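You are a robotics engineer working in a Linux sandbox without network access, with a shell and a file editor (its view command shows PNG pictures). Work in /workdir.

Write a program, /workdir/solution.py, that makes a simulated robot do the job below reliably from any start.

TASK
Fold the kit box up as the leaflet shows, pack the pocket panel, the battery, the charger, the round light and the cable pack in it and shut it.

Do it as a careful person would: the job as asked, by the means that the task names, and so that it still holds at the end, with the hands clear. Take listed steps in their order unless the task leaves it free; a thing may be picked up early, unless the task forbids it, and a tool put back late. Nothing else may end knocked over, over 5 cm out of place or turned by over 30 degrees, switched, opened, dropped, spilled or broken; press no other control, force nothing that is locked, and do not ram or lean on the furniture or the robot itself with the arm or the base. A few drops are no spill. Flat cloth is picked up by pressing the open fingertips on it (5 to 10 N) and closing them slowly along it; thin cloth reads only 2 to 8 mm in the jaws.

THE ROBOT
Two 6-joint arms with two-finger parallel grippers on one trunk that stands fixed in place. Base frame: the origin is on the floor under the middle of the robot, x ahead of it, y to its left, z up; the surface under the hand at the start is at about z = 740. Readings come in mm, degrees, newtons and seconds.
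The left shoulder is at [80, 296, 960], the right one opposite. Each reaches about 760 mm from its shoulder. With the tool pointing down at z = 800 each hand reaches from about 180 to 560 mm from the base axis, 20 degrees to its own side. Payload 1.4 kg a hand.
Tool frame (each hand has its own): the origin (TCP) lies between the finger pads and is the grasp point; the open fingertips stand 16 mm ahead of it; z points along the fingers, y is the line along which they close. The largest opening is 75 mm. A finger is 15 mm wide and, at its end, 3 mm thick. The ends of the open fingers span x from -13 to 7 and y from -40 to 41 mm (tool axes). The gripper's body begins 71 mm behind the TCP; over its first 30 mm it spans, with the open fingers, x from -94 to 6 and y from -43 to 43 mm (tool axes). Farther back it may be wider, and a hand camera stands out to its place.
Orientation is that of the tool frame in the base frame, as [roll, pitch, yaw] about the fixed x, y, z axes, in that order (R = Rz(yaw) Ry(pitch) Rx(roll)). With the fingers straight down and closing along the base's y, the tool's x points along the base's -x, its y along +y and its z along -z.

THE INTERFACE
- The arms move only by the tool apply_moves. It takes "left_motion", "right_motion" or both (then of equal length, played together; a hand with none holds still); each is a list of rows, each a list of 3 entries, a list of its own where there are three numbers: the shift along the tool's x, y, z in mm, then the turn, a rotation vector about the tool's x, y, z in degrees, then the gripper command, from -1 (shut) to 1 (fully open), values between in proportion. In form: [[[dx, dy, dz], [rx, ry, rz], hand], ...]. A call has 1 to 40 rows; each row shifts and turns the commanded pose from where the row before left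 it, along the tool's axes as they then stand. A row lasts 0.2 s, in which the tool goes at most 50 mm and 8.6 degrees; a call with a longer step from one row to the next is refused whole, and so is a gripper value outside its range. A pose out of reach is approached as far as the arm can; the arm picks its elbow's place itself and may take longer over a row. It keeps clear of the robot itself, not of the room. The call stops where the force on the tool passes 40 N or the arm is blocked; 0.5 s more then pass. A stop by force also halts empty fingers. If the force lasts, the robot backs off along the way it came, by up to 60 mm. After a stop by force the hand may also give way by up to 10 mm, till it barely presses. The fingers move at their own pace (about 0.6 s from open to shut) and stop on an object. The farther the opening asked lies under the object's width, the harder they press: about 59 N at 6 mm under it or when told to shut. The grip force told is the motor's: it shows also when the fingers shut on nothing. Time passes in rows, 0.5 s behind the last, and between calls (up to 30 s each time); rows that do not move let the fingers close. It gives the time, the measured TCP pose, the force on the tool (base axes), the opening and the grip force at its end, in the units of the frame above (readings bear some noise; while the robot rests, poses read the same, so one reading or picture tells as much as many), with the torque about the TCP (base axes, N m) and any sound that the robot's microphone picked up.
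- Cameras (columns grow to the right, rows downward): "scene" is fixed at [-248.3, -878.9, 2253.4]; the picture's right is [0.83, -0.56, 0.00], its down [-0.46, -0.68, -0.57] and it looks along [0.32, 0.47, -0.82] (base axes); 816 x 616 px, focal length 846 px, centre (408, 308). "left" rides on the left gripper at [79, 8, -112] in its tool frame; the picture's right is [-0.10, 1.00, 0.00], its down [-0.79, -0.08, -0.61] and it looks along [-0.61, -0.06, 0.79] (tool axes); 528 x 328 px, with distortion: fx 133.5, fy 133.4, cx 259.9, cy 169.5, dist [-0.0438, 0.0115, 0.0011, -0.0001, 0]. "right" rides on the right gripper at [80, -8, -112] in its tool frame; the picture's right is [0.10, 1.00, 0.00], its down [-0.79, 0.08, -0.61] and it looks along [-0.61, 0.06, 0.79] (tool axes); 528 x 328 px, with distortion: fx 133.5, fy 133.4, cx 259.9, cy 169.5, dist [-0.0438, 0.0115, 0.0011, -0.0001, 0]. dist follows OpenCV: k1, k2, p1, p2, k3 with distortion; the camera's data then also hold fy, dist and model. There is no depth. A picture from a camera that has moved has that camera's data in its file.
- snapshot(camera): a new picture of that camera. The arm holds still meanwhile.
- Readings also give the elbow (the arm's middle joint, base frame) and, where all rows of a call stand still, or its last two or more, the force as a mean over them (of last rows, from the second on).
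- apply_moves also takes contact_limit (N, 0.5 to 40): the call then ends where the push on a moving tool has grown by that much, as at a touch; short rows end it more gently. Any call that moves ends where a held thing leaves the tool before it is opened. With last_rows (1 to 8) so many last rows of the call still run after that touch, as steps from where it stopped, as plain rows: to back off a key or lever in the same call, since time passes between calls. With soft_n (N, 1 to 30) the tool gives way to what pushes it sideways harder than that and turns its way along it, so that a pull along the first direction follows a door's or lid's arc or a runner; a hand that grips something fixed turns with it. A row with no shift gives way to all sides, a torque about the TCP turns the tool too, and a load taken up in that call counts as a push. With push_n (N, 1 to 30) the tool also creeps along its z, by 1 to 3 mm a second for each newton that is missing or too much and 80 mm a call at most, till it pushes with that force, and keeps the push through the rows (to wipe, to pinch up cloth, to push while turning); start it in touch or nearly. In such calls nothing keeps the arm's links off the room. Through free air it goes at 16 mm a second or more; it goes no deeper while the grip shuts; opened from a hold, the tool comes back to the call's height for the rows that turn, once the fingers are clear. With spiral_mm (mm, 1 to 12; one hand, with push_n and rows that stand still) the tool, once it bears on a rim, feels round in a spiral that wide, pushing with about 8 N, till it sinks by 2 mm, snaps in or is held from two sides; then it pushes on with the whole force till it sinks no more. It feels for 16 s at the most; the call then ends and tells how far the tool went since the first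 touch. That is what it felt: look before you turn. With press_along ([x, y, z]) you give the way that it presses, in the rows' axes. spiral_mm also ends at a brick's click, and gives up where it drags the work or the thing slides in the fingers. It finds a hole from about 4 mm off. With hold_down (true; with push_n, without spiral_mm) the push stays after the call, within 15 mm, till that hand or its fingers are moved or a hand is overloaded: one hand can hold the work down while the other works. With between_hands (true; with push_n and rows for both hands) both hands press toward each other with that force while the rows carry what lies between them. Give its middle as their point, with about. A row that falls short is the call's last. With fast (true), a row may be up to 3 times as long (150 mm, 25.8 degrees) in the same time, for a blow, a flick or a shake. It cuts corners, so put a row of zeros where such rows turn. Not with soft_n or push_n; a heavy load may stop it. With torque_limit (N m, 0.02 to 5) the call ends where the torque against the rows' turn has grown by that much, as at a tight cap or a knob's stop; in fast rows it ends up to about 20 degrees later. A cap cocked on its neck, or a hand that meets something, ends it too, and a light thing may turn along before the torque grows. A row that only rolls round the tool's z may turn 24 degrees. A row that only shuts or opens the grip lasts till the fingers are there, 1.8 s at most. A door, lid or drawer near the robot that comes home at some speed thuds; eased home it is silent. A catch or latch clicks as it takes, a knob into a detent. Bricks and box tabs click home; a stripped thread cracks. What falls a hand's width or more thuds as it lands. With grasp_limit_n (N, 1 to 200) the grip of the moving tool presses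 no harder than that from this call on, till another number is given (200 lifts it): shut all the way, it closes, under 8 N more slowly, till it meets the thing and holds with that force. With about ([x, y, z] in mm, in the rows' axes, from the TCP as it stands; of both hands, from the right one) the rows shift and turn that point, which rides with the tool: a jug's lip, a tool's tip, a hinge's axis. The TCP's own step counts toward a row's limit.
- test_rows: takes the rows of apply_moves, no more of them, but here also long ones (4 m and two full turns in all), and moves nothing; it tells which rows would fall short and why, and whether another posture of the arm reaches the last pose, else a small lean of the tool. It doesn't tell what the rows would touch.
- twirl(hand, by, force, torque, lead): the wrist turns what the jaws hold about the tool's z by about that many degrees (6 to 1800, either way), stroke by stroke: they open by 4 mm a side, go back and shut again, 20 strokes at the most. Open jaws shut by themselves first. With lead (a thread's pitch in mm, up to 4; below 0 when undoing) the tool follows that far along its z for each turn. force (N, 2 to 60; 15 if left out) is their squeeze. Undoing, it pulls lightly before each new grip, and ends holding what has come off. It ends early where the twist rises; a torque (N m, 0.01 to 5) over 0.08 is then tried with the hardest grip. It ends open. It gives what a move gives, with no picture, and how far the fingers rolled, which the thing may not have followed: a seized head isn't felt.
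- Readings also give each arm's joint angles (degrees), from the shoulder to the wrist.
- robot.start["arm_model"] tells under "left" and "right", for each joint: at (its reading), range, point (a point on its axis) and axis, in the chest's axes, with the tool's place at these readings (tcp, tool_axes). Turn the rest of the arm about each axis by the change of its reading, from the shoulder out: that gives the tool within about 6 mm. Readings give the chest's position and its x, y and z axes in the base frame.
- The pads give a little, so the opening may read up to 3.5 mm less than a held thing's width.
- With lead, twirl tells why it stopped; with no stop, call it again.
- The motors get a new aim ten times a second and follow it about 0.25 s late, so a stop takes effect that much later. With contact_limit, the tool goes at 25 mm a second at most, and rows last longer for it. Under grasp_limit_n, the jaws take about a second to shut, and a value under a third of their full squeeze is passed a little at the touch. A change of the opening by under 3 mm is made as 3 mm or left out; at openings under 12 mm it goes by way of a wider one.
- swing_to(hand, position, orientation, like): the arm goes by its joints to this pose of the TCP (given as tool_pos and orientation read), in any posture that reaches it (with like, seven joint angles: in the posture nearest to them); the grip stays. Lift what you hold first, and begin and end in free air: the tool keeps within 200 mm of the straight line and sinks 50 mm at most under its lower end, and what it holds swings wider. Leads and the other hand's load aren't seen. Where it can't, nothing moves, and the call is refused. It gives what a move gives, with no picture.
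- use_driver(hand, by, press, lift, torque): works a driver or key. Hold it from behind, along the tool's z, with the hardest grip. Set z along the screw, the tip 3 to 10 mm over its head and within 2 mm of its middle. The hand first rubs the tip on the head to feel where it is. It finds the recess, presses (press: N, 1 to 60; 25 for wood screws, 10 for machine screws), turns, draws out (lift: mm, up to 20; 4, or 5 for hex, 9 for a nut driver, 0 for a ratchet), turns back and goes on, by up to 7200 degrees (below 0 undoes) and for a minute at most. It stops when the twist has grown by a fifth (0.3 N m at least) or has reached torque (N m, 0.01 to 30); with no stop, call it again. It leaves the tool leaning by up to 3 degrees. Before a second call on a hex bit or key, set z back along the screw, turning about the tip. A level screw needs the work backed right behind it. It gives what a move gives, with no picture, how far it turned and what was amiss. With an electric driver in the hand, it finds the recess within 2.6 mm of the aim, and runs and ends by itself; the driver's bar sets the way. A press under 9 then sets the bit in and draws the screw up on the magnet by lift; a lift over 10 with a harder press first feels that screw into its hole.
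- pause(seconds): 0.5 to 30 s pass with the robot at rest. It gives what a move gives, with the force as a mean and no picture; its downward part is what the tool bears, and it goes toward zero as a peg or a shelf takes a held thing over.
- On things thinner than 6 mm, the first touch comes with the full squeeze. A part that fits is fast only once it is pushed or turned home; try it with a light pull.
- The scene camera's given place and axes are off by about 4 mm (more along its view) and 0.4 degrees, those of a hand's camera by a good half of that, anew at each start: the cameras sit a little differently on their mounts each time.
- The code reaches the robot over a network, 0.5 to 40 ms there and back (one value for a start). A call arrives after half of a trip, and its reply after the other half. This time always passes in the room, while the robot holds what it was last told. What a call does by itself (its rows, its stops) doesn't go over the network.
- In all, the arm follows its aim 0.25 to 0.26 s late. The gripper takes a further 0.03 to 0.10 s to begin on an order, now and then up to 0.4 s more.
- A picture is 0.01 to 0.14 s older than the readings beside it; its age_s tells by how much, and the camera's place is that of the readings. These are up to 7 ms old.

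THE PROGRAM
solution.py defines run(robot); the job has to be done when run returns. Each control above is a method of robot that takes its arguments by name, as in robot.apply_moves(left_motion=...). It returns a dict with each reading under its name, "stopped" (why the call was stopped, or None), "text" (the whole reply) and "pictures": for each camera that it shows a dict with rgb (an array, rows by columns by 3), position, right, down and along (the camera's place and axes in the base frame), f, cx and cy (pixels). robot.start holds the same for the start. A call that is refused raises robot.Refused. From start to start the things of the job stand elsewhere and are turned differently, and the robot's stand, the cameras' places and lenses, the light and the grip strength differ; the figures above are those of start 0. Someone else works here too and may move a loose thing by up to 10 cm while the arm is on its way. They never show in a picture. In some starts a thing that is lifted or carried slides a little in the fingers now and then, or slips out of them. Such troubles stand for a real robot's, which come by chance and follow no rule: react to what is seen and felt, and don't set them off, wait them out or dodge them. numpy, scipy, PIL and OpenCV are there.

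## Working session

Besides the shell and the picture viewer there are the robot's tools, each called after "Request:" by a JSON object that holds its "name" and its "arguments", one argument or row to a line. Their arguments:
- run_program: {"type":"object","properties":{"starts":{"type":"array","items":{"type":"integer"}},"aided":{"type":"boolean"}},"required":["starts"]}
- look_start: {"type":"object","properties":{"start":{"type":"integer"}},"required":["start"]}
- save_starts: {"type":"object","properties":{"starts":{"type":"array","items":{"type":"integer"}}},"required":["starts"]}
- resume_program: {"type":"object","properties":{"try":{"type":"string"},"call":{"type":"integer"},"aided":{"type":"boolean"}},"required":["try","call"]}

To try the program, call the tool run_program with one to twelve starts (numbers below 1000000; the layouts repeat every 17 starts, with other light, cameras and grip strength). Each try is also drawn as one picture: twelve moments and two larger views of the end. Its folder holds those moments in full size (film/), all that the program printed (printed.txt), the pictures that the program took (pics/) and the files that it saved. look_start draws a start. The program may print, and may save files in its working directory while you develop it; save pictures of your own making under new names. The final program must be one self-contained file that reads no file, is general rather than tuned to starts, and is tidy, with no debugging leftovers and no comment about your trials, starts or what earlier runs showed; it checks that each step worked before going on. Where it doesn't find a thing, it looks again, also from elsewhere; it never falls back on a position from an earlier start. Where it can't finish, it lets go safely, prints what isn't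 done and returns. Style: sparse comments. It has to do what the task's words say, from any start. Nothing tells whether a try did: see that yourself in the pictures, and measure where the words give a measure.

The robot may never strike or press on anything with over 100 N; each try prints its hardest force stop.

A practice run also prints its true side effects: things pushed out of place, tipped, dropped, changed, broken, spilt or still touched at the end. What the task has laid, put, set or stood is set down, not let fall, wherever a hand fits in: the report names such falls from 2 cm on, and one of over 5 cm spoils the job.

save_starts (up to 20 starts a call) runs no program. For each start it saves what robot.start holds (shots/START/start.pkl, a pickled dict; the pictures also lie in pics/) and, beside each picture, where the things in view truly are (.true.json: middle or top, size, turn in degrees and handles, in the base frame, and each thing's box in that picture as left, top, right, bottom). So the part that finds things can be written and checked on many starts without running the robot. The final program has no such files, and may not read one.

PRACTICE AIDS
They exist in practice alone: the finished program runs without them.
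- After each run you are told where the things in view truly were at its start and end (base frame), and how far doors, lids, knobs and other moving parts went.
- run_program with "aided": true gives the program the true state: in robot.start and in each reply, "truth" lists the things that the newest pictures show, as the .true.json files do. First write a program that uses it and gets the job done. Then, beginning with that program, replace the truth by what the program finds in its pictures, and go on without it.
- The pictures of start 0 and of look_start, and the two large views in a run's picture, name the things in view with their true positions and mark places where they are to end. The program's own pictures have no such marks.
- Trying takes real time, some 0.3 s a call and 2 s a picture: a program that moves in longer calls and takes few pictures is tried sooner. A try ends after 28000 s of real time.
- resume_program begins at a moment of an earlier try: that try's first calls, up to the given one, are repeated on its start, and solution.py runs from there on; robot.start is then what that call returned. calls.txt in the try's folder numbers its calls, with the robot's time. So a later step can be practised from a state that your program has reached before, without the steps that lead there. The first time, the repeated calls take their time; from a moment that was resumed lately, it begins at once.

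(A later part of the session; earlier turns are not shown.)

Request:
{"name": "run_program", "arguments": {
  "starts": [34,36,37,38,39,40],
  "aided": true
}}

```text
start 34: the program ran to its end; ended at 331 s after 170 calls; force stops 0; side effects: none; picture: runs/052_start34/film.png
truly, at the start (base frame, mm): kit box middle [368.0, 102.0, 741.0], turned 153.0 degrees; pocket panel middle [482.0, -249.0, 748.0], turned -173.0 degrees; kit box inside top [367.0, 101.0, 743.0], turned 153.0 degrees; battery middle [308.0, -423.0, 749.0], turned 58.0 degrees; charger middle [416.0, 481.0, 749.0], turned -90.0 degrees; round light middle [271.0, 492.0, 749.0], turned -163.0 degrees; cable pack middle [471.0, 375.0, 749.0], turned 19.0 degrees; kit box right front ear middle [308.0, 265.0, 741.0], turned to -0.0 degrees (shut 90.0, open 0.0); kit box right side middle [254.0, 161.0, 741.0], turned to 0.0 degrees (shut 90.0, open 0.0); kit box front wall middle [422.0, 207.0, 741.0], turned to -0.0 degrees (shut 90.0, open 0.0); kit box wall top middle [436.0, 234.0, 741.0], turned to -0.0 degrees (shut 90.0, open 0.0); kit box lid flap middle [212.0, -200.0, 741.0], turned to 0.0 degrees (shut 90.0, open 0.0); kit box inner wall middle [449.0, 260.0, 741.0], turned to -0.0 degrees (shut 90.0, open 0.0); kit box left lid wing middle [365.0, -160.0, 741.0], turned to 0.0 degrees (shut 90.0, open 0.0); kit box right back ear middle [200.0, 57.0, 741.0], turned to 0.0 degrees (shut 90.0, open 0.0); kit box left front ear middle [536.0, 148.0, 741.0], turned to -0.0 degrees (shut 90.0, open 0.0)
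truly, at the end (base frame, mm): kit box middle [380.0, 57.0, 741.0], turned 164.0 degrees; pocket panel middle [484.0, -250.0, 748.0], turned -174.0 degrees; kit box inside top [379.0, 55.0, 743.0], turned 164.0 degrees; battery middle [308.0, -423.0, 749.0], turned 58.0 degrees; charger middle [416.0, 481.0, 749.0], turned -90.0 degrees; round light middle [271.0, 492.0, 749.0], turned -163.0 degrees; cable pack middle [471.0, 375.0, 749.0], turned 19.0 degrees; kit box right front ear middle [312.0, 199.0, 768.0], turned to 2.8 degrees (shut 90.0, open 0.0); kit box lid middle [314.0, -165.0, 742.0], turned to -0.0 degrees (shut 90.0, open 0.0); kit box right side middle [277.0, 87.0, 768.0], turned to 77.9 degrees (shut 90.0, open 0.0); kit box lid flap middle [284.0, -269.0, 742.0], turned to 0.0 degrees (shut 90.0, open 0.0); kit box front wall middle [413.0, 170.0, 742.0], turned to 0.2 degrees (shut 90.0, open 0.0); kit box inner wall middle [429.0, 225.0, 753.0], turned to 21.5 degrees (shut 90.0, open 0.0); kit box wall top middle [422.0, 199.0, 742.0], turned to 3.6 degrees (shut 90.0, open 0.0); kit box left lid wing middle [426.0, -202.0, 742.0], turned to 0.0 degrees (shut 90.0, open 0.0); kit box right lid wing middle [200.0, -135.0, 742.0], turned to 0.1 degrees (shut 90.0, open 0.0)
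truly, parts that move: kit box right front ear turns from 90 (shut) to 0 (open) degrees: -0 at the start, -31 to 19 on the way, 2.8 at the end; kit box right side turns from 90 (shut) to 0 (open) degrees: 0 at the start, 0 to 147.6 on the way, 77.9 at the end; kit box front wall turns from 90 (shut) to 0 (open) degrees: -0 at the start, -5.7 to 2.1 on the way, 0.2 at the end; kit box wall top turns from 90 (shut) to 0 (open) degrees: -0 at the start, -0 to 16.3 on the way, 3.6 at the end; kit box lid flap turns from 90 (shut) to 0 (open) degrees: 0 at the start, 0 to 0 on the way, 0 at the end; kit box inner wall turns from 90 (shut) to 0 (open) degrees: -0 at the start, -0 to 47.4 on the way, 21.5 at the end; kit box left lid wing turns from 90 (shut) to 0 (open) degrees: 0 at the start, 0 to 0 on the way, 0 at the end; kit box right back ear turns from 90 (shut) to 0 (open) degrees: 0 at the start, -13.9 to 11.2 on the way, 2.1 at the end

start 36: the program ran to its end; ended at 318 s after 170 calls; force stops 0; side effects: none; picture: runs/052_start36/film.png
truly, at the start (base frame, mm): kit box middle [449.0, 128.0, 741.0], turned -172.0 degrees; pocket panel middle [702.0, -287.0, 748.0], turned 114.0 degrees; kit box inside top [449.0, 126.0, 743.0], turned -172.0 degrees; battery middle [467.0, -313.0, 749.0], turned 8.0 degrees; charger middle [600.0, 473.0, 749.0], turned 151.0 degrees; round light middle [467.0, 512.0, 749.0], turned 149.0 degrees; cable pack middle [373.0, 399.0, 749.0], turned -176.0 degrees; kit box lid flap middle [494.0, -209.0, 741.0], turned to 0.0 degrees (shut 90.0, open 0.0); kit box right lid wing middle [363.0, -121.0, 741.0], turned to 0.0 degrees (shut 90.0, open 0.0); kit box inner wall middle [425.0, 304.0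, 741.0], turned to -0.0 degrees (shut 90.0, open 0.0); kit box lid middle [480.0, -101.0, 741.0], turned to 0.0 degrees (shut 90.0, open 0.0); kit box wall top middle [429.0, 275.0, 741.0], turned to -0.0 degrees (shut 90.0, open 0.0); kit box right front ear middle [306.0, 227.0, 741.0], turned to -0.0 degrees (shut 90.0, open 0.0); kit box front wall middle [433.0, 245.0, 741.0], turned to -0.0 degrees (shut 90.0, open 0.0); kit box right back ear middle [337.0, -6.0, 741.0], turned to 0.0 degrees (shut 90.0, open 0.0)
truly, at the end (base frame, mm): kit box middle [441.0, 66.0, 742.0], turned -174.0 degrees; pocket panel middle [702.0, -287.0, 748.0], turned 114.0 degrees; kit box inside top [441.0, 64.0, 743.0], turned -174.0 degrees; battery middle [469.0, -330.0, 749.0], turned 6.0 degrees; charger middle [600.0, 473.0, 749.0], turned 151.0 degrees; round light middle [467.0, 512.0, 749.0], turned 149.0 degrees; cable pack middle [373.0, 399.0, 749.0], turned -176.0 degrees; kit box right front ear middle [325.0, 172.0, 768.0], turned to 1.7 degrees (shut 90.0, open 0.0); kit box right lid wing middle [348.0, -179.0, 742.0], turned to 0.1 degrees (shut 90.0, open 0.0); kit box right back ear middle [352.0, -61.0, 768.0], turned to 7.6 degrees (shut 90.0, open 0.0); kit box right side middle [336.0, 55.0, 768.0], turned to 82.3 degrees (shut 90.0, open 0.0); kit box inner wall middle [423.0, 240.0, 754.0], turned to 1.0 degrees (shut 90.0, open 0.0); kit box wall top middle [426.0, 213.0, 743.0], turned to 21.5 degrees (shut 90.0, open 0.0); kit box front wall middle [429.0, 184.0, 742.0], turned to -0.5 degrees (shut 90.0, open 0.0); kit box lid middle [464.0, -164.0, 742.0], turned to -0.0 degrees (shut 90.0, open 0.0); kit box left front ear middle [510.0, 170.0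, 773.0], turned to 74.1 degrees (shut 90.0, open 0.0)
truly, parts that move: kit box lid flap turns from 90 (shut) to 0 (open) degrees: 0 at the start, 0 to 0 on the way, -0 at the end; kit box right lid wing turns from 90 (shut) to 0 (open) degrees: 0 at the start, 0 to 0.1 on the way, 0.1 at the end; kit box inner wall turns from 90 (shut) to 0 (open) degrees: -0 at the start, -0 to 14.4 on the way, 1 at the end; kit box lid turns from 90 (shut) to 0 (open) degrees: 0 at the start, -0.1 to 0 on the way, -0 at the end; kit box wall top turns from 90 (shut) to 0 (open) degrees: -0 at the start, -0 to 47.4 on the way, 21.5 at the end; kit box right front ear turns from 90 (shut) to 0 (open) degrees: -0 at the start, -28.3 to 2.1 on the way, 1.7 at the end; kit box front wall turns from 90 (shut) to 0 (open) degrees: -0 at the start, -0.5 to 2.3 on the way, -0.5 at the end; kit box right back ear turns from 90 (shut) to 0 (open) degrees: 0 at the start, -28.3 to 22 on the way, 7.6 at the end

start 37: the program ran to its end; ended at 363 s after 192 calls; force stops 0; side effects: none; picture: runs/052_start37/film.png
truly, at the start (base frame, mm): kit box middle [418.0, 99.0, 741.0], turned 176.0 degrees; pocket panel middle [614.0, -240.0, 748.0], turned 37.0 degrees; kit box inside top [418.0, 97.0, 743.0], turned 176.0 degrees; battery middle [360.0, -354.0, 749.0], turned -117.0 degrees; charger middle [642.0, 182.0, 749.0], turned -112.0 degrees; round light middle [500.0, 467.0, 749.0], turned 55.0 degrees; cable pack middle [312.0, 369.0, 749.0], turned -174.0 degrees; kit box right front ear middle [298.0, 225.0, 741.0], turned to -0.0 degrees (shut 90.0, open 0.0); kit box wall top middle [428.0, 246.0, 741.0], turned to -0.0 degrees (shut 90.0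, open 0.0); kit box inner wall middle [430.0, 276.0, 741.0], turned to -0.0 degrees (shut 90.0, open 0.0); kit box front wall middle [426.0, 217.0, 741.0], turned to -0.0 degrees (shut 90.0, open 0.0); kit box right side middle [290.0, 107.0, 741.0], turned to 0.0 degrees (shut 90.0, open 0.0); kit box lid flap middle [395.0, -240.0, 741.0], turned to 0.0 degrees (shut 90.0, open 0.0); kit box left front ear middle [554.0, 207.0, 741.0], turned to -0.0 degrees (shut 90.0, open 0.0); kit box left side middle [546.0, 90.0, 741.0], turned to 0.0 degrees (shut 90.0, open 0.0); kit box right back ear middle [282.0, -10.0, 741.0], turned to 0.0 degrees (shut 90.0, open 0.0)
truly, at the end (base frame, mm): kit box middle [431.0, 76.0, 742.0], turned -179.0 degrees; pocket panel middle [620.0, -252.0, 748.0], turned 40.0 degrees; kit box inside top [431.0, 75.0, 743.0], turned -179.0 degrees; battery middle [360.0, -354.0, 749.0], turned -117.0 degrees; charger middle [642.0, 182.0, 749.0], turned -112.0 degrees; round light middle [500.0, 467.0, 749.0], turned 55.0 degrees; cable pack middle [312.0, 369.0, 749.0], turned -174.0 degrees; kit box right front ear middle [325.0, 191.0, 768.0], turned to 1.1 degrees (shut 90.0, open 0.0); kit box right lid wing middle [319.0, -161.0, 742.0], turned to 0.1 degrees (shut 90.0, open 0.0); kit box right side middle [327.0, 74.0, 768.0], turned to 84.0 degrees (shut 90.0, open 0.0); kit box right back ear middle [332.0, -44.0, 768.0], turned to 5.0 degrees (shut 90.0, open 0.0); kit box inner wall middle [427.0, 252.0, 753.0], turned to 1.1 degrees (shut 90.0, open 0.0); kit box front wall middle [428.0, 194.0, 742.0], turned to -0.3 degrees (shut 90.0, open 0.0); kit box wall top middle [428.0, 224.0, 743.0], turned to 19.9 degrees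 (shut 90.0, open 0.0); kit box lid middle [436.0, -155.0, 742.0], turned to -0.0 degrees (shut 90.0, open 0.0); kit box lid flap middle [439.0, -263.0, 742.0], turned to 0.1 degrees (shut 90.0, open 0.0)
truly, parts that move: kit box right front ear turns from 90 (shut) to 0 (open) degrees: -0 at the start, -12.8 to 2.1 on the way, 1.1 at the end; kit box wall top turns from 90 (shut) to 0 (open) degrees: -0 at the start, -0 to 44.3 on the way, 19.9 at the end; kit box inner wall turns from 90 (shut) to 0 (open) degrees: -0 at the start, -0 to 14.5 on the way, 1.1 at the end; kit box front wall turns from 90 (shut) to 0 (open) degrees: -0 at the start, -5.6 to 2.2 on the way, -0.3 at the end; kit box right side turns from 90 (shut) to 0 (open) degrees: 0 at the start, 0 to 146.9 on the way, 84 at the end; kit box lid flap turns from 90 (shut) to 0 (open) degrees: 0 at the start, 0 to 0.1 on the way, 0.1 at the end; kit box left front ear turns from 90 (shut) to 0 (open) degrees: -0 at the start, -28.7 to 155.7 on the way, 85.8 at the end; kit box left side turns from 90 (shut) to 0 (open) degrees: 0 at the start, 0 to 147.1 on the way, 78.7 at the end

start 38: the program ran to its end; ended at 379 s after 188 calls; force stops 0; side effects: none; picture: runs/052_start38/film.png
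truly, at the start (base frame, mm): kit box middle [428.0, -20.0, 741.0], turned -172.0 degrees; pocket panel middle [430.0, -478.0, 748.0], turned -140.0 degrees; kit box inside top [428.0, -22.0, 743.0], turned -172.0 degrees; battery middle [280.0, -438.0, 749.0], turned -90.0 degrees; charger middle [295.0, 359.0, 749.0], turned -55.0 degrees; round light middle [485.0, 368.0, 749.0], turned 6.0 degrees; cable pack middle [512.0, 265.0, 749.0], turned 176.0 degrees; kit box right back ear middle [318.0, -155.0, 741.0], turned to 0.0 degrees (shut 90.0, open 0.0); kit box right lid wing middle [346.0, -269.0, 741.0], turned to 0.0 degrees (shut 90.0, open 0.0); kit box right front ear middle [284.0, 77.0, 741.0], turned to -0.0 degrees (shut 90.0, open 0.0); kit box back wall middle [445.0, -137.0, 741.0], turned to -0.0 degrees (shut 90.0, open 0.0); kit box front wall middle [410.0, 97.0, 741.0], turned to -0.0 degrees (shut 90.0, open 0.0); kit box wall top middle [406.0, 127.0, 741.0], turned to -0.0 degrees (shut 90.0, open 0.0); kit box lid middle [462.0, -249.0, 741.0], turned to 0.0 degrees (shut 90.0, open 0.0); kit box inner wall middle [402.0, 156.0, 741.0], turned to -0.0 degrees (shut 90.0, open 0.0); kit box right side middle [301.0, -39.0, 741.0], turned to 0.0 degrees (shut 90.0, open 0.0)
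truly, at the end (base frame, mm): kit box middle [387.0, -25.0, 741.0], turned -179.0 degrees; pocket panel middle [430.0, -478.0, 748.0], turned -140.0 degrees; kit box inside top [387.0, -27.0, 743.0], turned -179.0 degrees; battery middle [280.0, -438.0, 749.0], turned -90.0 degrees; charger middle [295.0, 359.0, 749.0], turned -55.0 degrees; round light middle [485.0, 368.0, 749.0], turned 6.0 degrees; cable pack middle [512.0, 265.0, 749.0], turned 176.0 degrees; kit box right back ear middle [281.0, -144.0, 767.0], turned to -2.7 degrees (shut 90.0, open 0.0); kit box right front ear middle [281.0, 91.0, 768.0], turned to 2.1 degrees (shut 90.0, open 0.0); kit box inner wall middle [385.0, 149.0, 754.0], turned to 23.0 degrees (shut 90.0, open 0.0); kit box right lid wing middle [272.0, -261.0, 742.0], turned to 0.0 degrees (shut 90.0, open 0.0); kit box back wall middle [388.0, -144.0, 741.0], turned to -0.0 degrees (shut 90.0, open 0.0); kit box wall top middle [386.0, 123.0, 742.0], turned to 3.6 degrees (shut 90.0, open 0.0); kit box lid middle [390.0, -257.0, 741.0], turned to -0.0 degrees (shut 90.0, open 0.0); kit box front wall middle [386.0, 93.0, 742.0], turned to 0.2 degrees (shut 90.0, open 0.0); kit box right side middle [281.0, -27.0, 768.0], turned to 79.7 degrees (shut 90.0, open 0.0)
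truly, parts that move: kit box right back ear turns from 90 (shut) to 0 (open) degrees: 0 at the start, -35 to 1.7 on the way, -2.7 at the end; kit box right lid wing turns from 90 (shut) to 0 (open) degrees: 0 at the start, 0 to 0 on the way, 0 at the end; kit box right front ear turns from 90 (shut) to 0 (open) degrees: -0 at the start, -35.1 to 2.7 on the way, 2.1 at the end; kit box back wall turns from 90 (shut) to 0 (open) degrees: -0 at the start, -3.2 to 0.7 on the way, -0 at the end; kit box front wall turns from 90 (shut) to 0 (open) degrees: -0 at the start, -0 to 2.1 on the way, 0.2 at the end; kit box wall top turns from 90 (shut) to 0 (open) degrees: -0 at the start, -0 to 16.4 on the way, 3.6 at the end; kit box lid turns from 90 (shut) to 0 (open) degrees: 0 at the start, -0.2 to 0 on the way, -0 at the end; kit box inner wall turns from 90 (shut) to 0 (open) degrees: -0 at the start, -0 to 49.4 on the way, 23 at the end

start 39: the program ran to its end; ended at 366 s after 164 calls; force stops 0; side effects: none; picture: runs/052_start39/film.png
truly, at the start (base frame, mm): kit box middle [312.0, -6.0, 741.0], turned -177.0 degrees; pocket panel middle [521.0, -407.0, 748.0], turned -94.0 degrees; kit box inside top [312.0, -8.0, 743.0], turned -177.0 degrees; battery middle [522.0, -518.0, 749.0], turned -165.0 degrees; charger middle [213.0, 313.0, 749.0], turned -4.0 degrees; round light middle [395.0, 323.0, 749.0], turned -27.0 degrees; cable pack middle [290.0, 366.0, 749.0], turned -3.0 degrees; kit box inner wall middle [303.0, 171.0, 741.0], turned to -0.0 degrees (shut 90.0, open 0.0); kit box wall top middle [305.0, 142.0, 741.0], turned to -0.0 degrees (shut 90.0, open 0.0); kit box front wall middle [306.0, 112.0, 741.0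], turned to -0.0 degrees (shut 90.0, open 0.0); kit box lid flap middle [328.0, -346.0, 741.0], turned to 0.0 degrees (shut 90.0, open 0.0); kit box right front ear middle [178.0, 105.0, 741.0], turned to -0.0 degrees (shut 90.0, open 0.0); kit box left front ear middle [434.0, 117.0, 741.0], turned to -0.0 degrees (shut 90.0, open 0.0); kit box right side middle [184.0, -12.0, 741.0], turned to 0.0 degrees (shut 90.0, open 0.0); kit box left side middle [440.0, 0.0, 741.0], turned to 0.0 degrees (shut 90.0, open 0.0); kit box lid middle [323.0, -237.0, 741.0], turned to 0.0 degrees (shut 90.0, open 0.0)
truly, at the end (base frame, mm): kit box middle [223.0, 64.0, 741.0], turned -159.0 degrees; pocket panel middle [521.0, -407.0, 748.0], turned -94.0 degrees; kit box inside top [223.0, 62.0, 743.0], turned -159.0 degrees; battery middle [522.0, -518.0, 749.0], turned -165.0 degrees; charger middle [205.0, 314.0, 749.0], turned -14.0 degrees; round light middle [395.0, 323.0, 749.0], turned -27.0 degrees; cable pack middle [290.0, 366.0, 749.0], turned -3.0 degrees; kit box left front ear middle [280.0, 212.0, 767.0], turned to 2.7 degrees (shut 90.0, open 0.0); kit box left side middle [324.0, 104.0, 767.0], turned to 73.5 degrees (shut 90.0, open 0.0); kit box lid middle [307.0, -152.0, 742.0], turned to -0.0 degrees (shut 90.0, open 0.0); kit box lid flap middle [347.0, -253.0, 742.0], turned to 0.0 degrees (shut 90.0, open 0.0); kit box right lid wing middle [199.0, -198.0, 742.0], turned to 0.1 degrees (shut 90.0, open 0.0); kit box front wall middle [179.0, 174.0, 742.0], turned to 0.0 degrees (shut 90.0, open 0.0); kit box left lid wing middle [418.0, -112.0, 742.0], turned to 0.0 degrees (shut 90.0, open 0.0); kit box wall top middle [168.0, 202.0, 742.0], turned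 to 1.1 degrees (shut 90.0, open 0.0); kit box right back ear middle [163.0, -85.0, 767.0], turned to -12.4 degrees (shut 90.0, open 0.0)
truly, parts that move: kit box inner wall turns from 90 (shut) to 0 (open) degrees: -0 at the start, -0 to 1.8 on the way, 1 at the end; kit box wall top turns from 90 (shut) to 0 (open) degrees: -0 at the start, -0 to 3.1 on the way, 1.1 at the end; kit box front wall turns from 90 (shut) to 0 (open) degrees: -0 at the start, -5.7 to 0.3 on the way, 0 at the end; kit box lid flap turns from 90 (shut) to 0 (open) degrees: 0 at the start, 0 to 0 on the way, 0 at the end; kit box right front ear turns from 90 (shut) to 0 (open) degrees: -0 at the start, -29.1 to -0 on the way, -12.5 at the end; kit box left front ear turns from 90 (shut) to 0 (open) degrees: -0 at the start, -27.6 to 15.4 on the way, 2.7 at the end; kit box right side turns from 90 (shut) to 0 (open) degrees: 0 at the start, 0 to 147.3 on the way, 85.7 at the end; kit box left side turns from 90 (shut) to 0 (open) degrees: 0 at the start, 0 to 146.3 on the way, 73.5 at the end

start 40: the program ran to its end; ended at 439 s after 223 calls; force stops 0; side effects: none; picture: runs/052_start40/film.png
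truly, at the start (base frame, mm): kit box middle [327.0, -120.0, 741.0], turned -2.0 degrees; pocket panel middle [537.0, -484.0, 748.0], turned -35.0 degrees; kit box inside top [327.0, -119.0, 743.0], turned -2.0 degrees; battery middle [361.0, -492.0, 749.0], turned -75.0 degrees; charger middle [435.0, 366.0, 749.0], turned 145.0 degrees; round light middle [265.0, 299.0, 749.0], turned -45.0 degrees; cable pack middle [332.0, 369.0, 749.0], turned -83.0 degrees; kit box front wall middle [324.0, -238.0, 741.0], turned to -0.0 degrees (shut 90.0, open 0.0); kit box wall top middle [323.0, -268.0, 741.0], turned to -0.0 degrees (shut 90.0, open 0.0); kit box left lid wing middle [216.0, 118.0, 741.0], turned to 0.0 degrees (shut 90.0, open 0.0); kit box inner wall middle [322.0, -298.0, 741.0], turned to -0.0 degrees (shut 90.0, open 0.0); kit box lid middle [333.0, 111.0, 741.0], turned to 0.0 degrees (shut 90.0, open 0.0); kit box right front ear middle [452.0, -241.0, 741.0], turned to -0.0 degrees (shut 90.0, open 0.0); kit box left back ear middle [202.0, 1.0, 741.0], turned to 0.0 degrees (shut 90.0, open 0.0); kit box right side middle [455.0, -124.0, 741.0], turned to 0.0 degrees (shut 90.0, open 0.0); kit box back wall middle [330.0, -2.0, 741.0], turned to -0.0 degrees (shut 90.0, open 0.0)
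truly, at the end (base frame, mm): kit box middle [367.0, -185.0, 742.0], turned 40.0 degrees; pocket panel middle [537.0, -484.0, 748.0], turned -35.0 degrees; kit box inside top [366.0, -183.0, 743.0], turned 40.0 degrees; battery middle [361.0, -492.0, 749.0], turned -75.0 degrees; charger middle [435.0, 366.0, 749.0], turned 145.0 degrees; round light middle [265.0, 299.0, 749.0], turned -45.0 degrees; cable pack middle [332.0, 369.0, 749.0], turned -83.0 degrees; kit box left side middle [287.0, -251.0, 768.0], turned to 85.8 degrees (shut 90.0, open 0.0); kit box left back ear middle [213.0, -159.0, 768.0], turned to 3.2 degrees (shut 90.0, open 0.0); kit box back wall middle [291.0, -94.0, 741.0], turned to 0.1 degrees (shut 90.0, open 0.0); kit box right lid wing middle [308.0, 71.0, 742.0], turned to 0.3 degrees (shut 90.0, open 0.0); kit box right side middle [446.0, -119.0, 768.0], turned to 87.4 degrees (shut 90.0, open 0.0); kit box left front ear middle [362.0, -341.0, 768.0], turned to 0.7 degrees (shut 90.0, open 0.0); kit box right back ear middle [370.0, -30.0, 768.0], turned to 2.7 degrees (shut 90.0, open 0.0); kit box front wall middle [442.0, -276.0, 742.0], turned to -0.3 degrees (shut 90.0, open 0.0); kit box lid flap middle [150.0, 77.0, 742.0], turned to 0.1 degrees (shut 90.0, open 0.0)
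truly, parts that move: kit box front wall turns from 90 (shut) to 0 (open) degrees: -0 at the start, -0.6 to 2.2 on the way, -0.3 at the end; kit box wall top turns from 90 (shut) to 0 (open) degrees: -0 at the start, -0 to 45.3 on the way, 20.1 at the end; kit box left lid wing turns from 90 (shut) to 0 (open) degrees: 0 at the start, 0 to 0.1 on the way, 0.1 at the end; kit box inner wall turns from 90 (shut) to 0 (open) degrees: -0 at the start, -0 to 14.5 on the way, 1 at the end; kit box lid turns from 90 (shut) to 0 (open) degrees: 0 at the start, -0.1 to 2.1 on the way, 0 at the end; kit box right front ear turns from 90 (shut) to 0 (open) degrees: -0 at the start, -35.5 to 2.4 on the way, -1 at the end; kit box left back ear turns from 90 (shut) to 0 (open) degrees: 0 at the start, -27.9 to 17.8 on the way, 3.2 at the end; kit box right side turns from 90 (shut) to 0 (open) degrees: 0 at the start, 0 to 148.5 on the way, 87.4 at the end
```

```bash
cd /workdir; for d in runs/052*; do echo "== $d"; grep -E "MARK|Trying|FAILED|PLACE|real|Error|REGAIN|route|!!" $d/out.txt | sed 's/MARK //' | tr '\n' ';' | cut -c1-900; echo; done
```

```text
== runs/052_start34
blank 0.67 356.0 100.0 -24 0 13 leaflet 0.78 584.0 -24.0 2 pocke 0.41 batte 0.93 charg 0.69 round 0.34 cable 0.9 cal 20;PLACE 4 [366. 106. -28.];side+ 40;side- 60;REGAIN pose [339.6 114.4   0.    0.    0.  -21.6];fear+ 71;REGAIN pose [363.9 103.6   0.    0.    0.  -25.2];fear- 82;REGAIN pose [341.7 125.7   0.    0.    0.  -29. ];bear+ 96;PLACE 2 [376. 126. -24.];REGAIN pose [398.  118.5   0.   -0.    0.  -17.3];bear- 121;Trying again, as the finger slipped over the edge.;REGAIN pose [392.4 100.2   0.   -0.    0.  -17.3];REGAIN front 15;Trying again, as the finger slipped over the edge.;REGAIN pose [384.7  84.1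   0.   -0.    0.  -16.7];Trying again, as the finger slipped over the edge.;Trying again, as the finger slipped over the edge.;FAILED a step keeps failing ['do', 'complete'];real 467 cpu 100;

== runs/052_start36
blank 0.79 448.0 124.0 8 0 13 leaflet 0.75 676.0 176.0 -2 pocke 0.36 batte 0.82 charg 0.79 round 0.53 cable 0.9 cal 20;PLACE 1 [376.  98.   8.];side+ 51;side- 71;fear+ 82;REGAIN pose [408.9  86.9   0.    0.    0.    3.3];fear- 93;bear+ 107;REGAIN pose [433.2  88.1   0.    0.    0.    6.2];bear- 121;Trying again, as the finger slipped over the edge.;Trying again, as the finger slipped over the edge.;Trying again, as the finger slipped over the edge.;Trying again, as the finger slipped over the edge.;FAILED a step keeps failing ['do', 'complete'];real 472 cpu 103;

== runs/052_start37
blank 0.65 416.0 88.0 -8 0 13 leaflet 0.77 704.0 72.0 2 pocke 0.36 batte 0.9 charg 0.77 round 0.44 cable 0.92 cal 20;PLACE 2 [413. 100.  -3.];side+ 40;side- 60;REGAIN fear+ 10;fear+ 71;REGAIN fear+ 5;fear+ 82;REGAIN pose [379.3 106.8   0.    0.    0.    4. ];REGAIN fear+ 5;fear+ 93;fear+ 104;REGAIN pose [402.9 102.6   0.    0.   -0.   -0.6];fear- 115;bear+ 129;REGAIN pose [429.6  98.6   0.    0.   -0.    1.1];bear- 143;Trying again, as the finger slipped over the edge.;REGAIN pose [428.9  84.9   0.    0.    0.    1.8];Trying again, as the finger slipped over the edge.;Trying again, as the finger slipped over the edge.;Trying again, as the finger slipped over the edge.;FAILED a step keeps failing ['do', 'complete'];real 511 cpu 100;

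== runs/052_start38
blank 0.76 424.0 -16.0 8 0 13 leaflet 0.64 600.0 -24.0 -1 pocke 0.43 batte 0.82 charg 0.88 round 0.53 cable 0.91 cal 20;PLACE 2 [348. -14.  16.];side+ 51;side- 71;REGAIN pose [313.6  -0.9  -0.   -0.   -0.   23.6];fear+ 82;REGAIN pose [294.  -30.8  -0.   -0.   -0.   18.1];bear+ 96;REGAIN pose [320.5 -21.6  -0.   -0.   -0.   19.8];bear- 110;PLACE 1 [362.  42.   8.];!! 122 None ["row 12 (row 12: the arm would meet the robot's body; short by 6.0 mm and 2.0 degrees)"];Trying again, as an arm was held up on its way.;REGAIN pose [387.4  44.6  -0.   -0.   -0.    0.5];fear- 139;Trying again, as the finger slipped over the edge.;REGAIN pose [388.1  25.9  -0.   -0.   -0.    0.5];Trying again, as the finger slipped over the edge.;REGAIN pose [391.1   6.   -0.    0.    0.    0.6];Trying again, as the finger slipped over the edge.;Trying again, as the finger slipped over the edge.;FAILED a step keeps 

== runs/052_start39
blank 0.74 312.0 -12.0 4 0 13 leaflet 0.75 492.0 -88.0 -1 pocke 0.44 batte 0.8 charg 0.83 round 0.48 cable 0.89 cal 20;PLACE 6 [310.  -8.   3.];side+ 40;PLACE 5 [362.  70. -16.];side- 71;REGAIN pose [333.6  74.    0.   -0.    0.   -9.2];REGAIN fear+ 0;fear+ 82;REGAIN pose [305.7  77.7   0.   -0.   -0.   -2.3];REGAIN fear+ 5;fear+ 93;REGAIN pose [278.2  68.1   0.   -0.    0.    4.1];REGAIN fear+ 5;fear+ 104;REGAIN pose [247.9  62.3   0.   -0.    0.   11.7];REGAIN fear+ 0;fear+ 115;fear+ 126;bear+ 140;PLACE 45 [222.  64.  21.];Trying again, as the hands find no room.;PLACE 45 [221.  63.  21.];Trying again, as the hands find no room.;PLACE 45 [221.  63.  21.];Trying again, as the hands find no room.;PLACE 45 [221.  62.  21.];Trying again, as the hands find no room.;FAILED a step keeps failing ['do', 'complete'];real 523 cpu 156;

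== runs/052_start40
blank 0.79 328.0 -128.0 -180 0 13 leaflet 0.77 528.0 -12.0 16 pocke 0.17 batte 0.79 charg 0.89 round 0.58 cable 0.91 cal 20;PLACE 4 [ 404. -210. -164.];side+ 51;side- 71;REGAIN pose [ 421.4 -193.7   -0.     0.    -0.  -157.8];fear+ 82;REGAIN pose [ 408.7 -205.4   -0.    -0.    -0.  -160.5];fear- 93;REGAIN pose [ 433.5 -195.9   -0.    -0.    -0.  -164.2];REGAIN bear+ 5;bear+ 107;REGAIN pose [ 467.8 -187.8   -0.    -0.    -0.  -166. ];bear+ 121;PLACE 2 [ 432. -154. -156.];REGAIN pose [ 393.2 -147.    -0.    -0.    -0.  -151. ];REGAIN bear- 20;bear- 146;REGAIN pose [ 379.7 -172.1   -0.     0.    -0.  -146.6];REGAIN bear- 15;bear- 160;REGAIN pose [ 366.4 -197.8   -0.     0.    -0.  -141.7];bear- 174;Trying again, as the finger slipped over the edge.;REGAIN front 20;Trying again, as the finger slipped over the edge.;Trying again, as the finger slipped over the edge.;Trying again, as the finge
```

```bash
cd /workdir && sed -n 3,52p runs/052_start37/out.txt | cut -c1-190; echo ...; grep -A9 "PLAN front" runs/052_start37/out.txt | head -22 | cut -c1-170
```

```text
PLAN side+ left [101.5  70. ] flip -1 lean 0 cost 1.7 [  0.5   0.6  30.  -60.   60. ]
53s look [136, 267] #23 b418,99,-4  | est [412.8  99.6  -3.3] 
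56s hold [1.9 1.  1.9] #24 b418,99,-4  F [-4.1  0.4  1. ] w75
58s down [-1.  -0.2 -1.5] #25 b418,99,-4  F [-3.7  0.4  1.5] w75
60s pry1 [ 1.8 -3.1 -2.1] #26 b418,99,-4 ls=5 F [ 8.   0.1 -2.1] w75
63s pry2 [ 2.3 -1.7 -1.4] #27 b418,99,-4 ls=26 F [13.7 -0.3 -0.7] w75
65s rel #28 b418,99,-4 ls=9 F [-5.5  0.4  1.3] w75
67s 45 [ 6.9 -1.6 -1.4] #29 b418,99,-4 ls=35 F [ 8.1  0.6 -0.3] w75
70s over [-3.2  0.2  1.8] #30 b418,99,-4 lfe=-17 ls=143 F [ 5.8 -1.  14.1] w31
71s held 0.2 [-5.9  0.  -9.4] #31 b418,99,-4 lfe=-28 ls=147 F [ 4.3  0.6 11. ] w30
73s held 0.5 [-5.  0. -8.] #32 b418,99,-4  F [ 3.2 -0.3 10.3] w30
74s held 0.6 [-4.2  0.  -6.7] #33 b418,99,-4  F [6.1 1.6 9.5] w30
76s held 0.6 [-3.5  0.  -5.5] #34 b418,99,-4  F [3.8 0.2 9.1] w30
77s held 0.7 [-2.8  0.  -4.4] #35 b418,99,-4  F [1.7 1.2 8.5] w30
79s held 0.2 [-2.4  0.  -3.8] #36 b418,99,-4  F [3.4 0.2 7.8] w30
83s look [114, 231] #40 b418,99,-4 lbe=-13 lfe=-13 ls=86 | est [411.2 101.5  -3.3] side+=84~1 fear+=6~3 bear+=-12~8
MARK side+ 40
PLAN side- right [-101.5  -70. ] flip 1 lean -12 cost 5.1 [  3.    1.1  30.   30.  -30. ]
96s look [171, 144] #43 b418,99,-4  | est [411.6 101.   -3.3] side+=85~0 fear+=6~2 bear+=-13~0
98s hold [-0.2 -0.1  0.4] #44 b418,99,-4  F [-0.2  0.3  0.3] w75
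100s down [-0.4  1.5  2.7] #45 b418,99,-4  F [0.8 1.9 9.7] w74
102s pry1 [ 0.2  2.  -1.3] #46 b418,99,-4 rs=7 F [-10.1  -0.1  -3.4] w75
105s pry2 [ 0.6 -0.5 -0.5] #47 b418,100,-4 rs=29 F [-8.9  3.2 -1.2] w75
107s rel #48 b418,100,-4 rs=10 F [ 0.7 -1.1  1.5] w75
109s 45 [-3.  -0.1  0.7] #49 b418,100,-4 rs=40 F [-7.2 -0.4  0.3] w75
112s over [2.5 0.7 3. ] #50 b418,100,-4 rbe=-16 rs=143 F [-8.1  0.3 13.6] w30
113s held -1.3 [  6.4   0.  -10.3] #51 b418,100,-4 rbe=-26 rs=146 F [-6.  -0.3 11. ] w30
115s held 0.2 [ 5.6  0.  -8.9] #52 b418,100,-4 rbe=-28 F [-5.8 -1.   9.5] w30
116s held 1.0 [ 4.5  0.  -7.2] #53 b418,100,-4  F [-3.3 -0.1 10. ] w30
118s held 1.1 [ 3.6  0.  -5.7] #54 b418,100,-4  F [-3.9 -2.2  7.4] w30
119s held 0.7 [ 2.9  0.  -4.6] #55 b418,100,-4  F [-2.9  0.6  6.7] w30
121s held 0.7 [ 2.3  0.  -3.6] #56 b418,100,-4  F [-2.8 -0.4  6.4] w30
125s look [199, 162] #60 b418,100,-4 rbe=-13 rs=86 | est [411.2 100.5  -3.3] side+=85~0 fear+=6~2 bear+=-13~0 side-=85~0 fear-=-13~1 bear-=-13~0
MARK side- 60
PLAN fear+ left tilt 0 x [0. 1. 0.] cost 0.0 [  0.   0.   0. -60. -60.]
131s look [168, 217] #63 b418,100,-4  | est [412.2  99.9  -3.4] side+=85~0 fear+=6~2 bear+=-13~0 side-=85~0 fear-=-13~1 bear-=-13~0
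134s hold [ 2.3 -0.6 -1.3] #64 b418,100,-4  F [-2.6  1.1  0.3] w0
140s ear [15.7 -5.2 -0. ] #65 b418,100,-4 iw=1 lfe=0 ls=126 F [-2.7  0.4  1.8] w0
141s held 14.4 [ 0.3 -0.1  0. ] #66 b418,100,-4 ls=124 F [-1.8  0.6  0.6] w0
143s held 8.5 [ 0.3 -0.1  0. ] #67 b418,100,-4 ls=130 F [ 1.9 -0.1  1.6] w0
REGAIN fear+ 10
147s look [215, 197] #71 b416,104,-3 ls=86 rfe=-13 | est [410.2 104.6  -2.2] side+=85~0 fear+=2~1 bear+=-13~0 side-=85~0 fear-=-13~0 bear-=-13~0
MARK fear+ 71
PLAN fear+ left tilt 0 x [0. 1. 0.] cost 0.0 [  0.   0.   0. -60. -60.]
152s look [165, 218] #74 b416,104,-3  | est [410.1 104.7  -2.2] side+=85~0 fear+=2~1 bear+=-13~0 side-=85~0 fear-=-13~0 bear-=-13~0
154s hold [ 1.2 -2.  -1.4] #75 b416,104,-3  F [ 0.  -0.5 -0.2] w0
159s ear [23.  17.2  2.7] #76 b416,103,-3 TILT1 BW=1 FW=-6 lfe=14 ls=116 wt=3 F [1.3 7.2 0.9] w0
161s held 8.0 [ 0.3 -0.1  0. ] #77 b415,102,-3 TILT1  F [3.1 5.9 2. ] w0
162s held -0.9 [ 0.5 -0.3  0. ] #78 b416,102,-4 FW=-0 lfe=1 ls=127 wt=1 F [1.7 5.4 1.6] w0
REGAIN fear+ 5
...
PLAN front left [-15.   91.5] flip 1 lean 0 cost 0.2 [  0.    0.1  15.    0.  -60. ]
290s look [132, 120] #146 b434,98,1  | est [428.9  99.9   1.2] side+=85~0 fear+=87~1 bear+=88~1 side-=84~0 fear-=87~5 bear-=93~5
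293s hold [ 0.8 -1.1 -2.1] #147 b434,98,1  F [-0.8  0.6  1.3] w75
295s down [-1.3 -1.4 -1.4] #148 b434,98,1  F [-0.6  0.6  2.5] w75
297s pry1 [-2.5  0.3 -3.2] #149 b434,98,1 FW=2 iw=5 wt=5 F [ 1.4  8.4 -0.8] w75
301s pry2 [ -2.3 -12.5  -2. ] #150 b434,98,1 iw=14 wt=44 F [-0.6  4.3  0.4] w75
Trying again, as the finger slipped over the edge.
REGAIN pose [428.9  84.9   0.    0.    0.    1.8]
307s look [191, 181, 262] #156 b434,85,1 FW=-0 iw=1 wt=20 | est [428.6  86.5   1.5] side+=85~0 fear+=87~1 bear+=88~1 side-=84~0 fear-=87~5 bear-=93~5
PLAN front left [-15.   91.5] flip 1 lean 0 cost 0.2 [  0.    0.1  15.    0.  -60. ]
313s look [85, 138] #159 b434,85,1  | est [428.8  86.6   1.4] side+=85~0 fear+=87~1 bear+=88~1 side-=85~0 fear-=87~5 bear-=93~5
316s hold [ 0.  -0.8 -2.4] #160 b434,85,1  F [-1.7 -0.3  0.6] w75
318s down [-0.8  0.4 -1.4] #161 b434,85,1  F [-3.4  1.2  3.6] w75
320s pry1 [ -1.9 -13.3  -1.1] #162 b434,85,1 iw=5 wt=31 F [-0.6  4.7  0.9] w75
Trying again, as the finger slipped over the edge.
326s look [185, 185, 258] #168 b433,82,1 iw=1 rs=85 wt=20 | est [427.6  84.1   1.6] side+=85~0 fear+=87~1 bear+=88~1 side-=85~0 fear-=87~5 bear-=93~5
PLAN front left [-15.   91.5] flip 1 lean 0 cost 0.2 [  0.    0.1  15.    0.  -60. ]
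332s look [96, 137] #171 b433,82,1  | est [427.7  84.1   1.6] side+=85~0 fear+=87~1 bear+=88~1 side-=85~0 fear-=87~5 bear-=93~5
334s hold [-0.5 -2.5 -1.9] #172 b433,82,1  F [-1.4 -0.1  0.3] w75
336s down [-0.6  1.  -0.7] #173 b433,82,1  F [-0.7  1.1  1.5] w75
338s pry1 [ -1.4 -13.8  -0.8] #174 b433,82,1 iw=6 wt=32 F [0.7 4.7 1.2] w75
Trying again, as the finger slipped over the edge.
```

```bash
cd /workdir && ls tmp/src_049; sed -n '/^class Twist/,/^def ways_to_fold/p' tmp/src_049/ways.py; grep -n "Twist" tmp/src_049/*.py | tail -4; sed -n '/def fold_ear/,/def fold_front/p' tmp/src_049/*.py; diff <(sed -n '/def lift_edge/,/def fold_flat/p' tmp/src_049/*.py) <(sed -n '/def lift_edge/,/def fold_flat/p' src/fold.py);  diff <(sed -n '/^class Lift/,/^class Rear/p' tmp/src_049/ways.py) <(sed -n '/^class Lift/,/^class Rear/p' src/ways.py); grep -h -A8 "PLAN front" runs/04*/out.txt | grep -E "PLAN|down|pry|rel|s 45" | cut -c1-130 | tail -18
```

```text
base0.py
box.py
ctl.py
dev.py
est.py
fold.py
job.py
kin.py
logr.py
plan.py
see.py
ways.py
class Twist:
    """One way to take an ear from above and turn it in with the wrist, all the way or as a first stroke."""
    spots, spot_costs = BASE_SPOTS, 0 * BASE_SPOTS[:, 0]

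    def __init__(self, world, name, flip, lean, skew, last):
        self.world, self.name, self.flip, self.lean = world, name, flip, lean
        self.first, self.last = world.fold(name) + skew, last
        self.sx, self.sy = np.sign(PANELS[name][1][:2])
        self.moving, self.cost = [name, PANELS[name][0]], abs(lean) / 10 + skew / 10 + 5 * (last < 120)
        self.tag = f'flip {flip} lean {lean} skew {skew} last {last}'  # DEV

    def grip(self, angle, opening):
        out = rz(self.sx * self.sy * angle) @ EY * self.sy
        R = np.array([self.flip * out, self.flip * np.cross(out, EZ), -EZ]).T @ ry(self.lean)
        return Station((self.sx * 101.5, self.sy * 88.3, 39) + out * (36 + 3 * self.flip), R, opening)

    def astride(self):
        place = self.grip(self.world.fold(self.name), 0).place
        return self.grip(self.first, 40).but(place=place + EX * self.sx * 45 * cosd(self.world.fold(self.moving[1])))

    def sketch(self):
        return [self.astride().raised(35), self.astride(), *[self.grip(a, 10) for a in np.linspace(self.first, self.last, 7)],
                self.grip(set_after(self.last), 36).raised(30)]

    def swept(self):
        return [{self.name: angle} for angle in (60, 90, 120, 150)]


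def ways_to_fold(world, name):
tmp/src_049/ways.py:181:class Twist:
tmp/src_049/ways.py:219:        return [Twist(world, name, *way) for way in product(flips, leans, (0, 15), lasts)]
    def fold_ear(self, name):
        way = self.prepare(ways_to_fold(self.world, name))
        rest = set_after(way.last)
        self.work(way.astride().raised(20), way.astride(), step=12, hold_force=12)
        miss = self.work(*[way.grip(way.first, 0)] * 3, *[way.grip(a, 0) for a in np.linspace(way.first, way.last, 8)],
                         step=20, hold_force=14)
        self.note('ear', miss)  # DEV
        self.arms.wait(OVERFOLD[name[:4]][1] if way.last > 120 else 4)
        self.work(*[way.grip(a, 0) for a in np.linspace(way.last, rest, 4)[1:]], *[way.grip(rest, 36)] * 3, step=20, hold_force=12)
        self.withdraw()
        self.world.expect(name, rest, 5)
        self.look(*HANDS)
        if way.last < 120:
            self.fold_ear(name)

    def fold_front(self):
24c24
<     def fold_flat(self, name):
---
>     def fold_flat(self, way):
3a4
>     held = ()
```

```bash
cd /workdir && for s in 34 36 38 40; do grep -m1 -A6 "PLAN front" runs/052_start$s/out.txt | grep -E "PLAN|down|pry" | cut -c1-110; done; echo; grep -h -E "PLAN .ear|s ear " runs/052_start3[468]/out.txt | cut -c1-120
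```

```text
PLAN front left [-15.   91.5] flip 1 lean 0 cost 0.2 [  0.    0.1  15.    0.  -60. ]
260s down [2.4 0.4 0.1] #126 b400,114,-17  F [-0.1  0.6  1.5] w75
262s pry1 [ 1.2 -2.  -0.6] #127 b400,114,-17 FW=2 iw=7 rs=84 wt=7 F [ 2.8  9.4 -0.6] w75
266s pry2 [  1.9 -15.7  -4. ] #128 b400,114,-17 iw=47 rs=79 wt=16 F [-0.3  3.2 -1.8] w75
PLAN front left [-15.   91.5] flip 1 lean 0 cost 0.2 [  0.    0.1  15.    0.  -60. ]
253s down [-0.2 -0.3 -0.4] #126 b438,86,5  F [-1.8  0.8  2.9] w75
254s pry1 [-0.5 -2.1 -0.6] #127 b438,86,5 FW=2 iw=7 rs=83 wt=7 F [-0.1  8.4 -1.3] w75
258s pry2 [ -1.  -16.9  -0.1] #128 b438,86,5 iw=14 wt=47 F [-2.1  3.5 -0.8] w75
PLAN front left [ 0.  91.5] flip 1 lean 0 cost 0.2 [  0.    0.1  15.    0.  -60. ]
307s down [ 1.7  0.4 -0.4] #144 b385,46,1  F [-0.5  1.1  4.7] w75
309s pry1 [ 1.   0.1 -2.8] #145 b385,46,1 FW=2 iw=5 rs=85 wt=5 F [-1.   9.  -0.4] w75
313s pry2 [  0.9 -16.   -3.5] #146 b385,46,1 iw=49 rs=80 wt=16 F [-2.9  4.5  0.1] w75
PLAN front right [-15.   91.5] flip -1 lean 0 cost 0.7 [  0.    0.6  30.    0.  -60. ]
368s down [-1.1 -0.7 -0.1] #179 b371,-201,-142  F [ 0.5 -0.   2.4] w75
370s pry1 [-1.6 -1.8 -2. ] #180 b371,-201,-142 FW=2 iw=6 wt=6 F [ 0.4  6.3 -0.1] w75
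374s pry2 [ -0.6 -14.7  -2. ] #181 b371,-201,-142 iw=14 wt=45 F [-3.4  6.   1.6] w75

PLAN fear+ left tilt 0 x [0. 1. 0.] cost 0.7 [  0.1   0.6  30.    0.  -60. ]
135s ear [14.9 -4.  -0.5] #65 b368,100,-27 iw=1 lfe=0 ls=128 F [-2.5 -0.3  1.2] w0
PLAN fear- left tilt 0 x [-0.7 -0.7  0. ] cost 0.6 [  0.    0.6  30.   30.  -60. ]
157s ear [-22.2  38.9  11.3] #76 b340,106,-20 TILT1 FW=-4 rfe=19 rs=104 wt=3 F [-0.  11.6  5.5] w0
PLAN bear+ right tilt 0 x [-0. -1.  0.] cost 0.3 [  0.    0.1  15.  -60.   60. ]
183s ear [ 18.7 -22.6  -1. ] #87 b362,104,-25 TILT1 BW=-4 lbe=14 ls=110 F [ 4.  -3.   1.2] w0
PLAN bear- right tilt 0 x [-0.7 -0.7  0. ] cost 2.0 [ 0.   1.1 42.   0.  60. ]
237s ear [-16.9  -6.4   2.7] #112 b383,124,-23 rbe=11 rs=107 F [-2.8  2.1  1.1] w0
PLAN fear+ left tilt 0 x [-0.7  0.7  0. ] cost 0.1 [  0.    0.1  15.    0.  -60. ]
155s ear [ 3.4  8.8 -0.1] #76 b388,89,8 iw=1 lfe=124 ls=90 F [-4.7  6.4  2.4] w0
PLAN fear- left tilt 0 x [-0.7  0.7  0. ] cost 1.1 [  0.    1.1  42.   60.  -60. ]
176s ear [-13.5   2.6  -0.7] #87 b389,90,8 rfe=0 rs=126 F [-2.4  2.6  1.3] w0
PLAN bear+ right tilt 20 x [ 0.  -1.  -0.3] cost 2.3 [ 2.3  0.   0.   0.  60. ]
200s ear [8.1 2.8 5. ] #98 b413,86,3 lbe=158 ls=82 F [-5.3 -2.8  1.6] w0
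PLAN bear- right tilt 0 x [-0.7  0.7  0. ] cost 1.1 [ 0.   1.1 42.   0.  60. ]
230s ear [-21.3 -38.7  12.3] #112 b414,91,3 rbe=22 rs=95 F [ -4.1 -10.1   5.5] w0
PLAN fear+ left tilt 0 x [0. 1. 0.] cost 0.0 [  0.   0.   0. -60. -60.]
155s ear [11.2 -8.   0.1] #76 b349,-12,16 iw=1 lfe=-2 ls=132 F [0.3 1.6 1.3] w0
PLAN bear+ right tilt 0 x [-0. -1.  0.] cost 0.2 [ 0.   0.1 15.   0.  60. ]
179s ear [ 23.2 -23.6   2.5] #87 b322,-21,23 TILT1 BW=-3 lbe=11 ls=111 F [-2.1 -9.5  1.3] w0
PLAN bear- right tilt 20 x [ 0.  1. -0.] cost 2.9 [ 2.   0.6 30.  30.  60. ]
211s ear [-10.2  -3.8   6.7] #101 b292,-29,18 rbe=0 rs=120 F [-1.8 -2.5  4. ] w0
PLAN fear- left tilt 0 x [0. 1. 0.] cost 0.6 [  0.4   0.1  15.   60.  -30. ]
PLAN fear- left tilt 0 x [0. 1. 0.] cost 0.6 [  0.4   0.1  15.   60.  -30. ]
289s ear [-11.1  -0.1  -1.1] #133 b360,41,8 rfe=-1 rs=133 F [-1.5 -0.7  1.4] w0
```

```bash
cd /workdir && sed -n '/def fold_front/,/miss = /p' tmp/src_049/fold.py; sed -n 214,222p tmp/src_049/ways.py; grep -l "iw=" runs/0[234]*/out.txt | tr '\n' ' '; for f in $(grep -l -E "pry.*iw=" runs/0[234]*/out.txt | tail -5); do echo $f; grep -E -B3 -A3 -m1 "pry.*iw=" $f | cut -c1-130; done
```

```text
    def fold_front(self):
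        """Raise the front wall, roll the inner wall over the ears, and press its tabs into their slots."""
        way = self.prepare(ways_to_fold(self.world, 'front'))
        self.lift_edge(way)
        miss = self.work(*[way.bend(angle) for angle in (55, 65, 75, 85, 95, 105)], step=12)
        return [Rear(name, *way) for way in product((-30, 0, 30), flips, (0, -12, 12, -24, 24))]
    if name == 'lid':
        return [Shut(world, *way) for way in product((-30, 0, 30), flips, (0, -15, 15, -30, 30))]
    if 'ear' in name:
        lasts = [OVERFOLD[name[:4]][0]] + [80] * int(world.fold(name) < 20)
        return [Twist(world, name, *way) for way in product(flips, leans, (0, 15), lasts)]
    alongs = {'side': (-70, -35, 0, 35, 70), 'flap': (-50, -25, 0, 25, 50), 'wing': (-48, -18, 12)}[name[:4]]
    return [Lift(name, *way) for way in product(alongs, flips, leans)]
runs/028_start3/out.txt runs/029_start3/out.txt runs/030_start3/out.txt runs/031_start3/out.txt runs/032_start3/out.txt runs/034_start3/out.txt runs/035_start3/out.txt runs/038_start3/out.txt runs/040_start3/out.txt runs/041_start3/out.txt runs/042_start3/out.txt runs/043_start3/out.txt runs/045_start3/out.txt runs/046_start3/out.txt runs/047_start3/out.txt runs/048_start3/out.txt runs/049_start3/out.txt runs/028_start3/out.txt
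240s look [163, 172] #128 b368,98,2  | est [367.8  98.6   2.4] side+=87~0 fear+=84~1 bear+=89~1 side-=89~0 fear-=86~2 bear-=93~5
242s hold [ 2.2 -0.6 -0.1] #129 b368,98,2  F [ 0.1 -0.   0.1] w75
244s down [ 0.8 -0.   1. ] #130 b368,98,2  F [1.7 0.6 5.1] w75
246s pry1 [ 0.4  0.7 -1. ] #131 b368,98,2 FW=4 iw=3 wt=4 F [-0.1  8.9 -1.1] w75
250s pry2 [-0.3 -2.9 -0.6] #132 b368,98,2 FW=14 iw=14 wt=19 F [0.6 7.3 1.1] w75
253s rel #133 b368,98,2 FW=1 iw=1 wt=6 F [ 0.7 -0.   1. ] w75
257s 45 [-1.3 -0.6 -1.5] #134 b368,98,2 FW=24 iw=14 wt=27 F [-1.7  5.3  0.4] w75
runs/029_start3/out.txt
240s look [163, 171] #128 b368,98,2 lbe=90 lfe=83 ls=88 rbe=95 rfe=83 rs=90 | est [367.9  98.6   2.4] side+=87~0 fear+=84~1 bear+=
242s hold [ 0.2 -0.2 -0.4] #129 b368,98,2  F [ 1.1  0.7 -0.4] w75
244s down [ 0.8 -0.1  0.9] #130 b368,98,2  F [-1.8 -0.5  3.7] w75
246s pry1 [-0.5  0.7 -0.6] #131 b368,98,2 FW=4 iw=3 wt=4 F [ 0.1  9.7 -0.9] w75
250s pry2 [-0.4 -2.6 -0.3] #132 b368,98,2 FW=14 iw=14 wt=18 F [-0.5  7.5  1.8] w75
252s rel #133 b368,98,2 FW=1 iw=1 wt=6 F [-1.6 -0.3  0.4] w75
256s 45 [-1.7  0.5 -1.6] #134 b368,98,2 FW=24 iw=14 wt=26 F [0.1 4.4 1. ] w75
runs/030_start3/out.txt
241s look [163, 174] #128 b368,98,2 lbe=90 lfe=83 ls=88 rbe=95 rfe=83 rs=90 | est [368.   98.6   2.4] side+=87~0 fear+=84~1 bear+=
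243s hold [ 0.2 -0.4 -0.2] #129 b368,98,2  F [ 0.3 -0.1 -0.2] w75
245s down [ 1.3 -0.3  0.9] #130 b368,98,2  F [0.9 0.4 4.5] w75
247s pry1 [ 0.4  0.7 -0.8] #131 b368,98,2 FW=4 iw=3 wt=4 F [-0.1 10.4 -0.8] w75
251s pry2 [ 0.  -1.9 -0.2] #132 b368,98,2 FW=16 iw=14 wt=16 F [-2.7  7.1  2.2] w75
254s rel #133 b368,98,2 FW=2 iw=1 wt=3 F [-0.6  0.8  0.7] w75
258s 45 [-1.6  1.1 -1.5] #134 b368,98,2 FW=26 iw=14 wt=22 F [-0.5  5.8  0.7] w75
runs/035_start3/out.txt
240s look [164, 173] #128 b368,98,2 lbe=90 lfe=83 ls=88 rbe=95 rfe=83 rs=90 | est [367.9  98.8   2.4] side+=87~0 fear+=84~1 bear+=
243s hold [ 0.9 -0.4  0.3] #129 b368,98,2  F [-0.  -0.3  0.3] w75
245s down [0.8 0.5 0.7] #130 b368,98,2  F [-0.9  0.1  6. ] w75
246s pry1 [ 0.2  0.6 -0.6] #131 b368,98,2 FW=5 iw=3 wt=3 F [-1.3  9.4 -0.7] w75
251s pry2 [-0.2 -4.2  0.8] #132 b368,98,2 FW=14 iw=14 wt=20 F [3.8 7.4 2.2] w75
253s rel #133 b368,98,2 FW=1 iw=1 wt=7 F [-0.3  0.7 -0.1] w75
257s 45 [-1.9 -1.6 -1.7] #134 b368,98,2 FW=24 iw=14 wt=27 F [ 1.8  4.2 -0.9] w75
```

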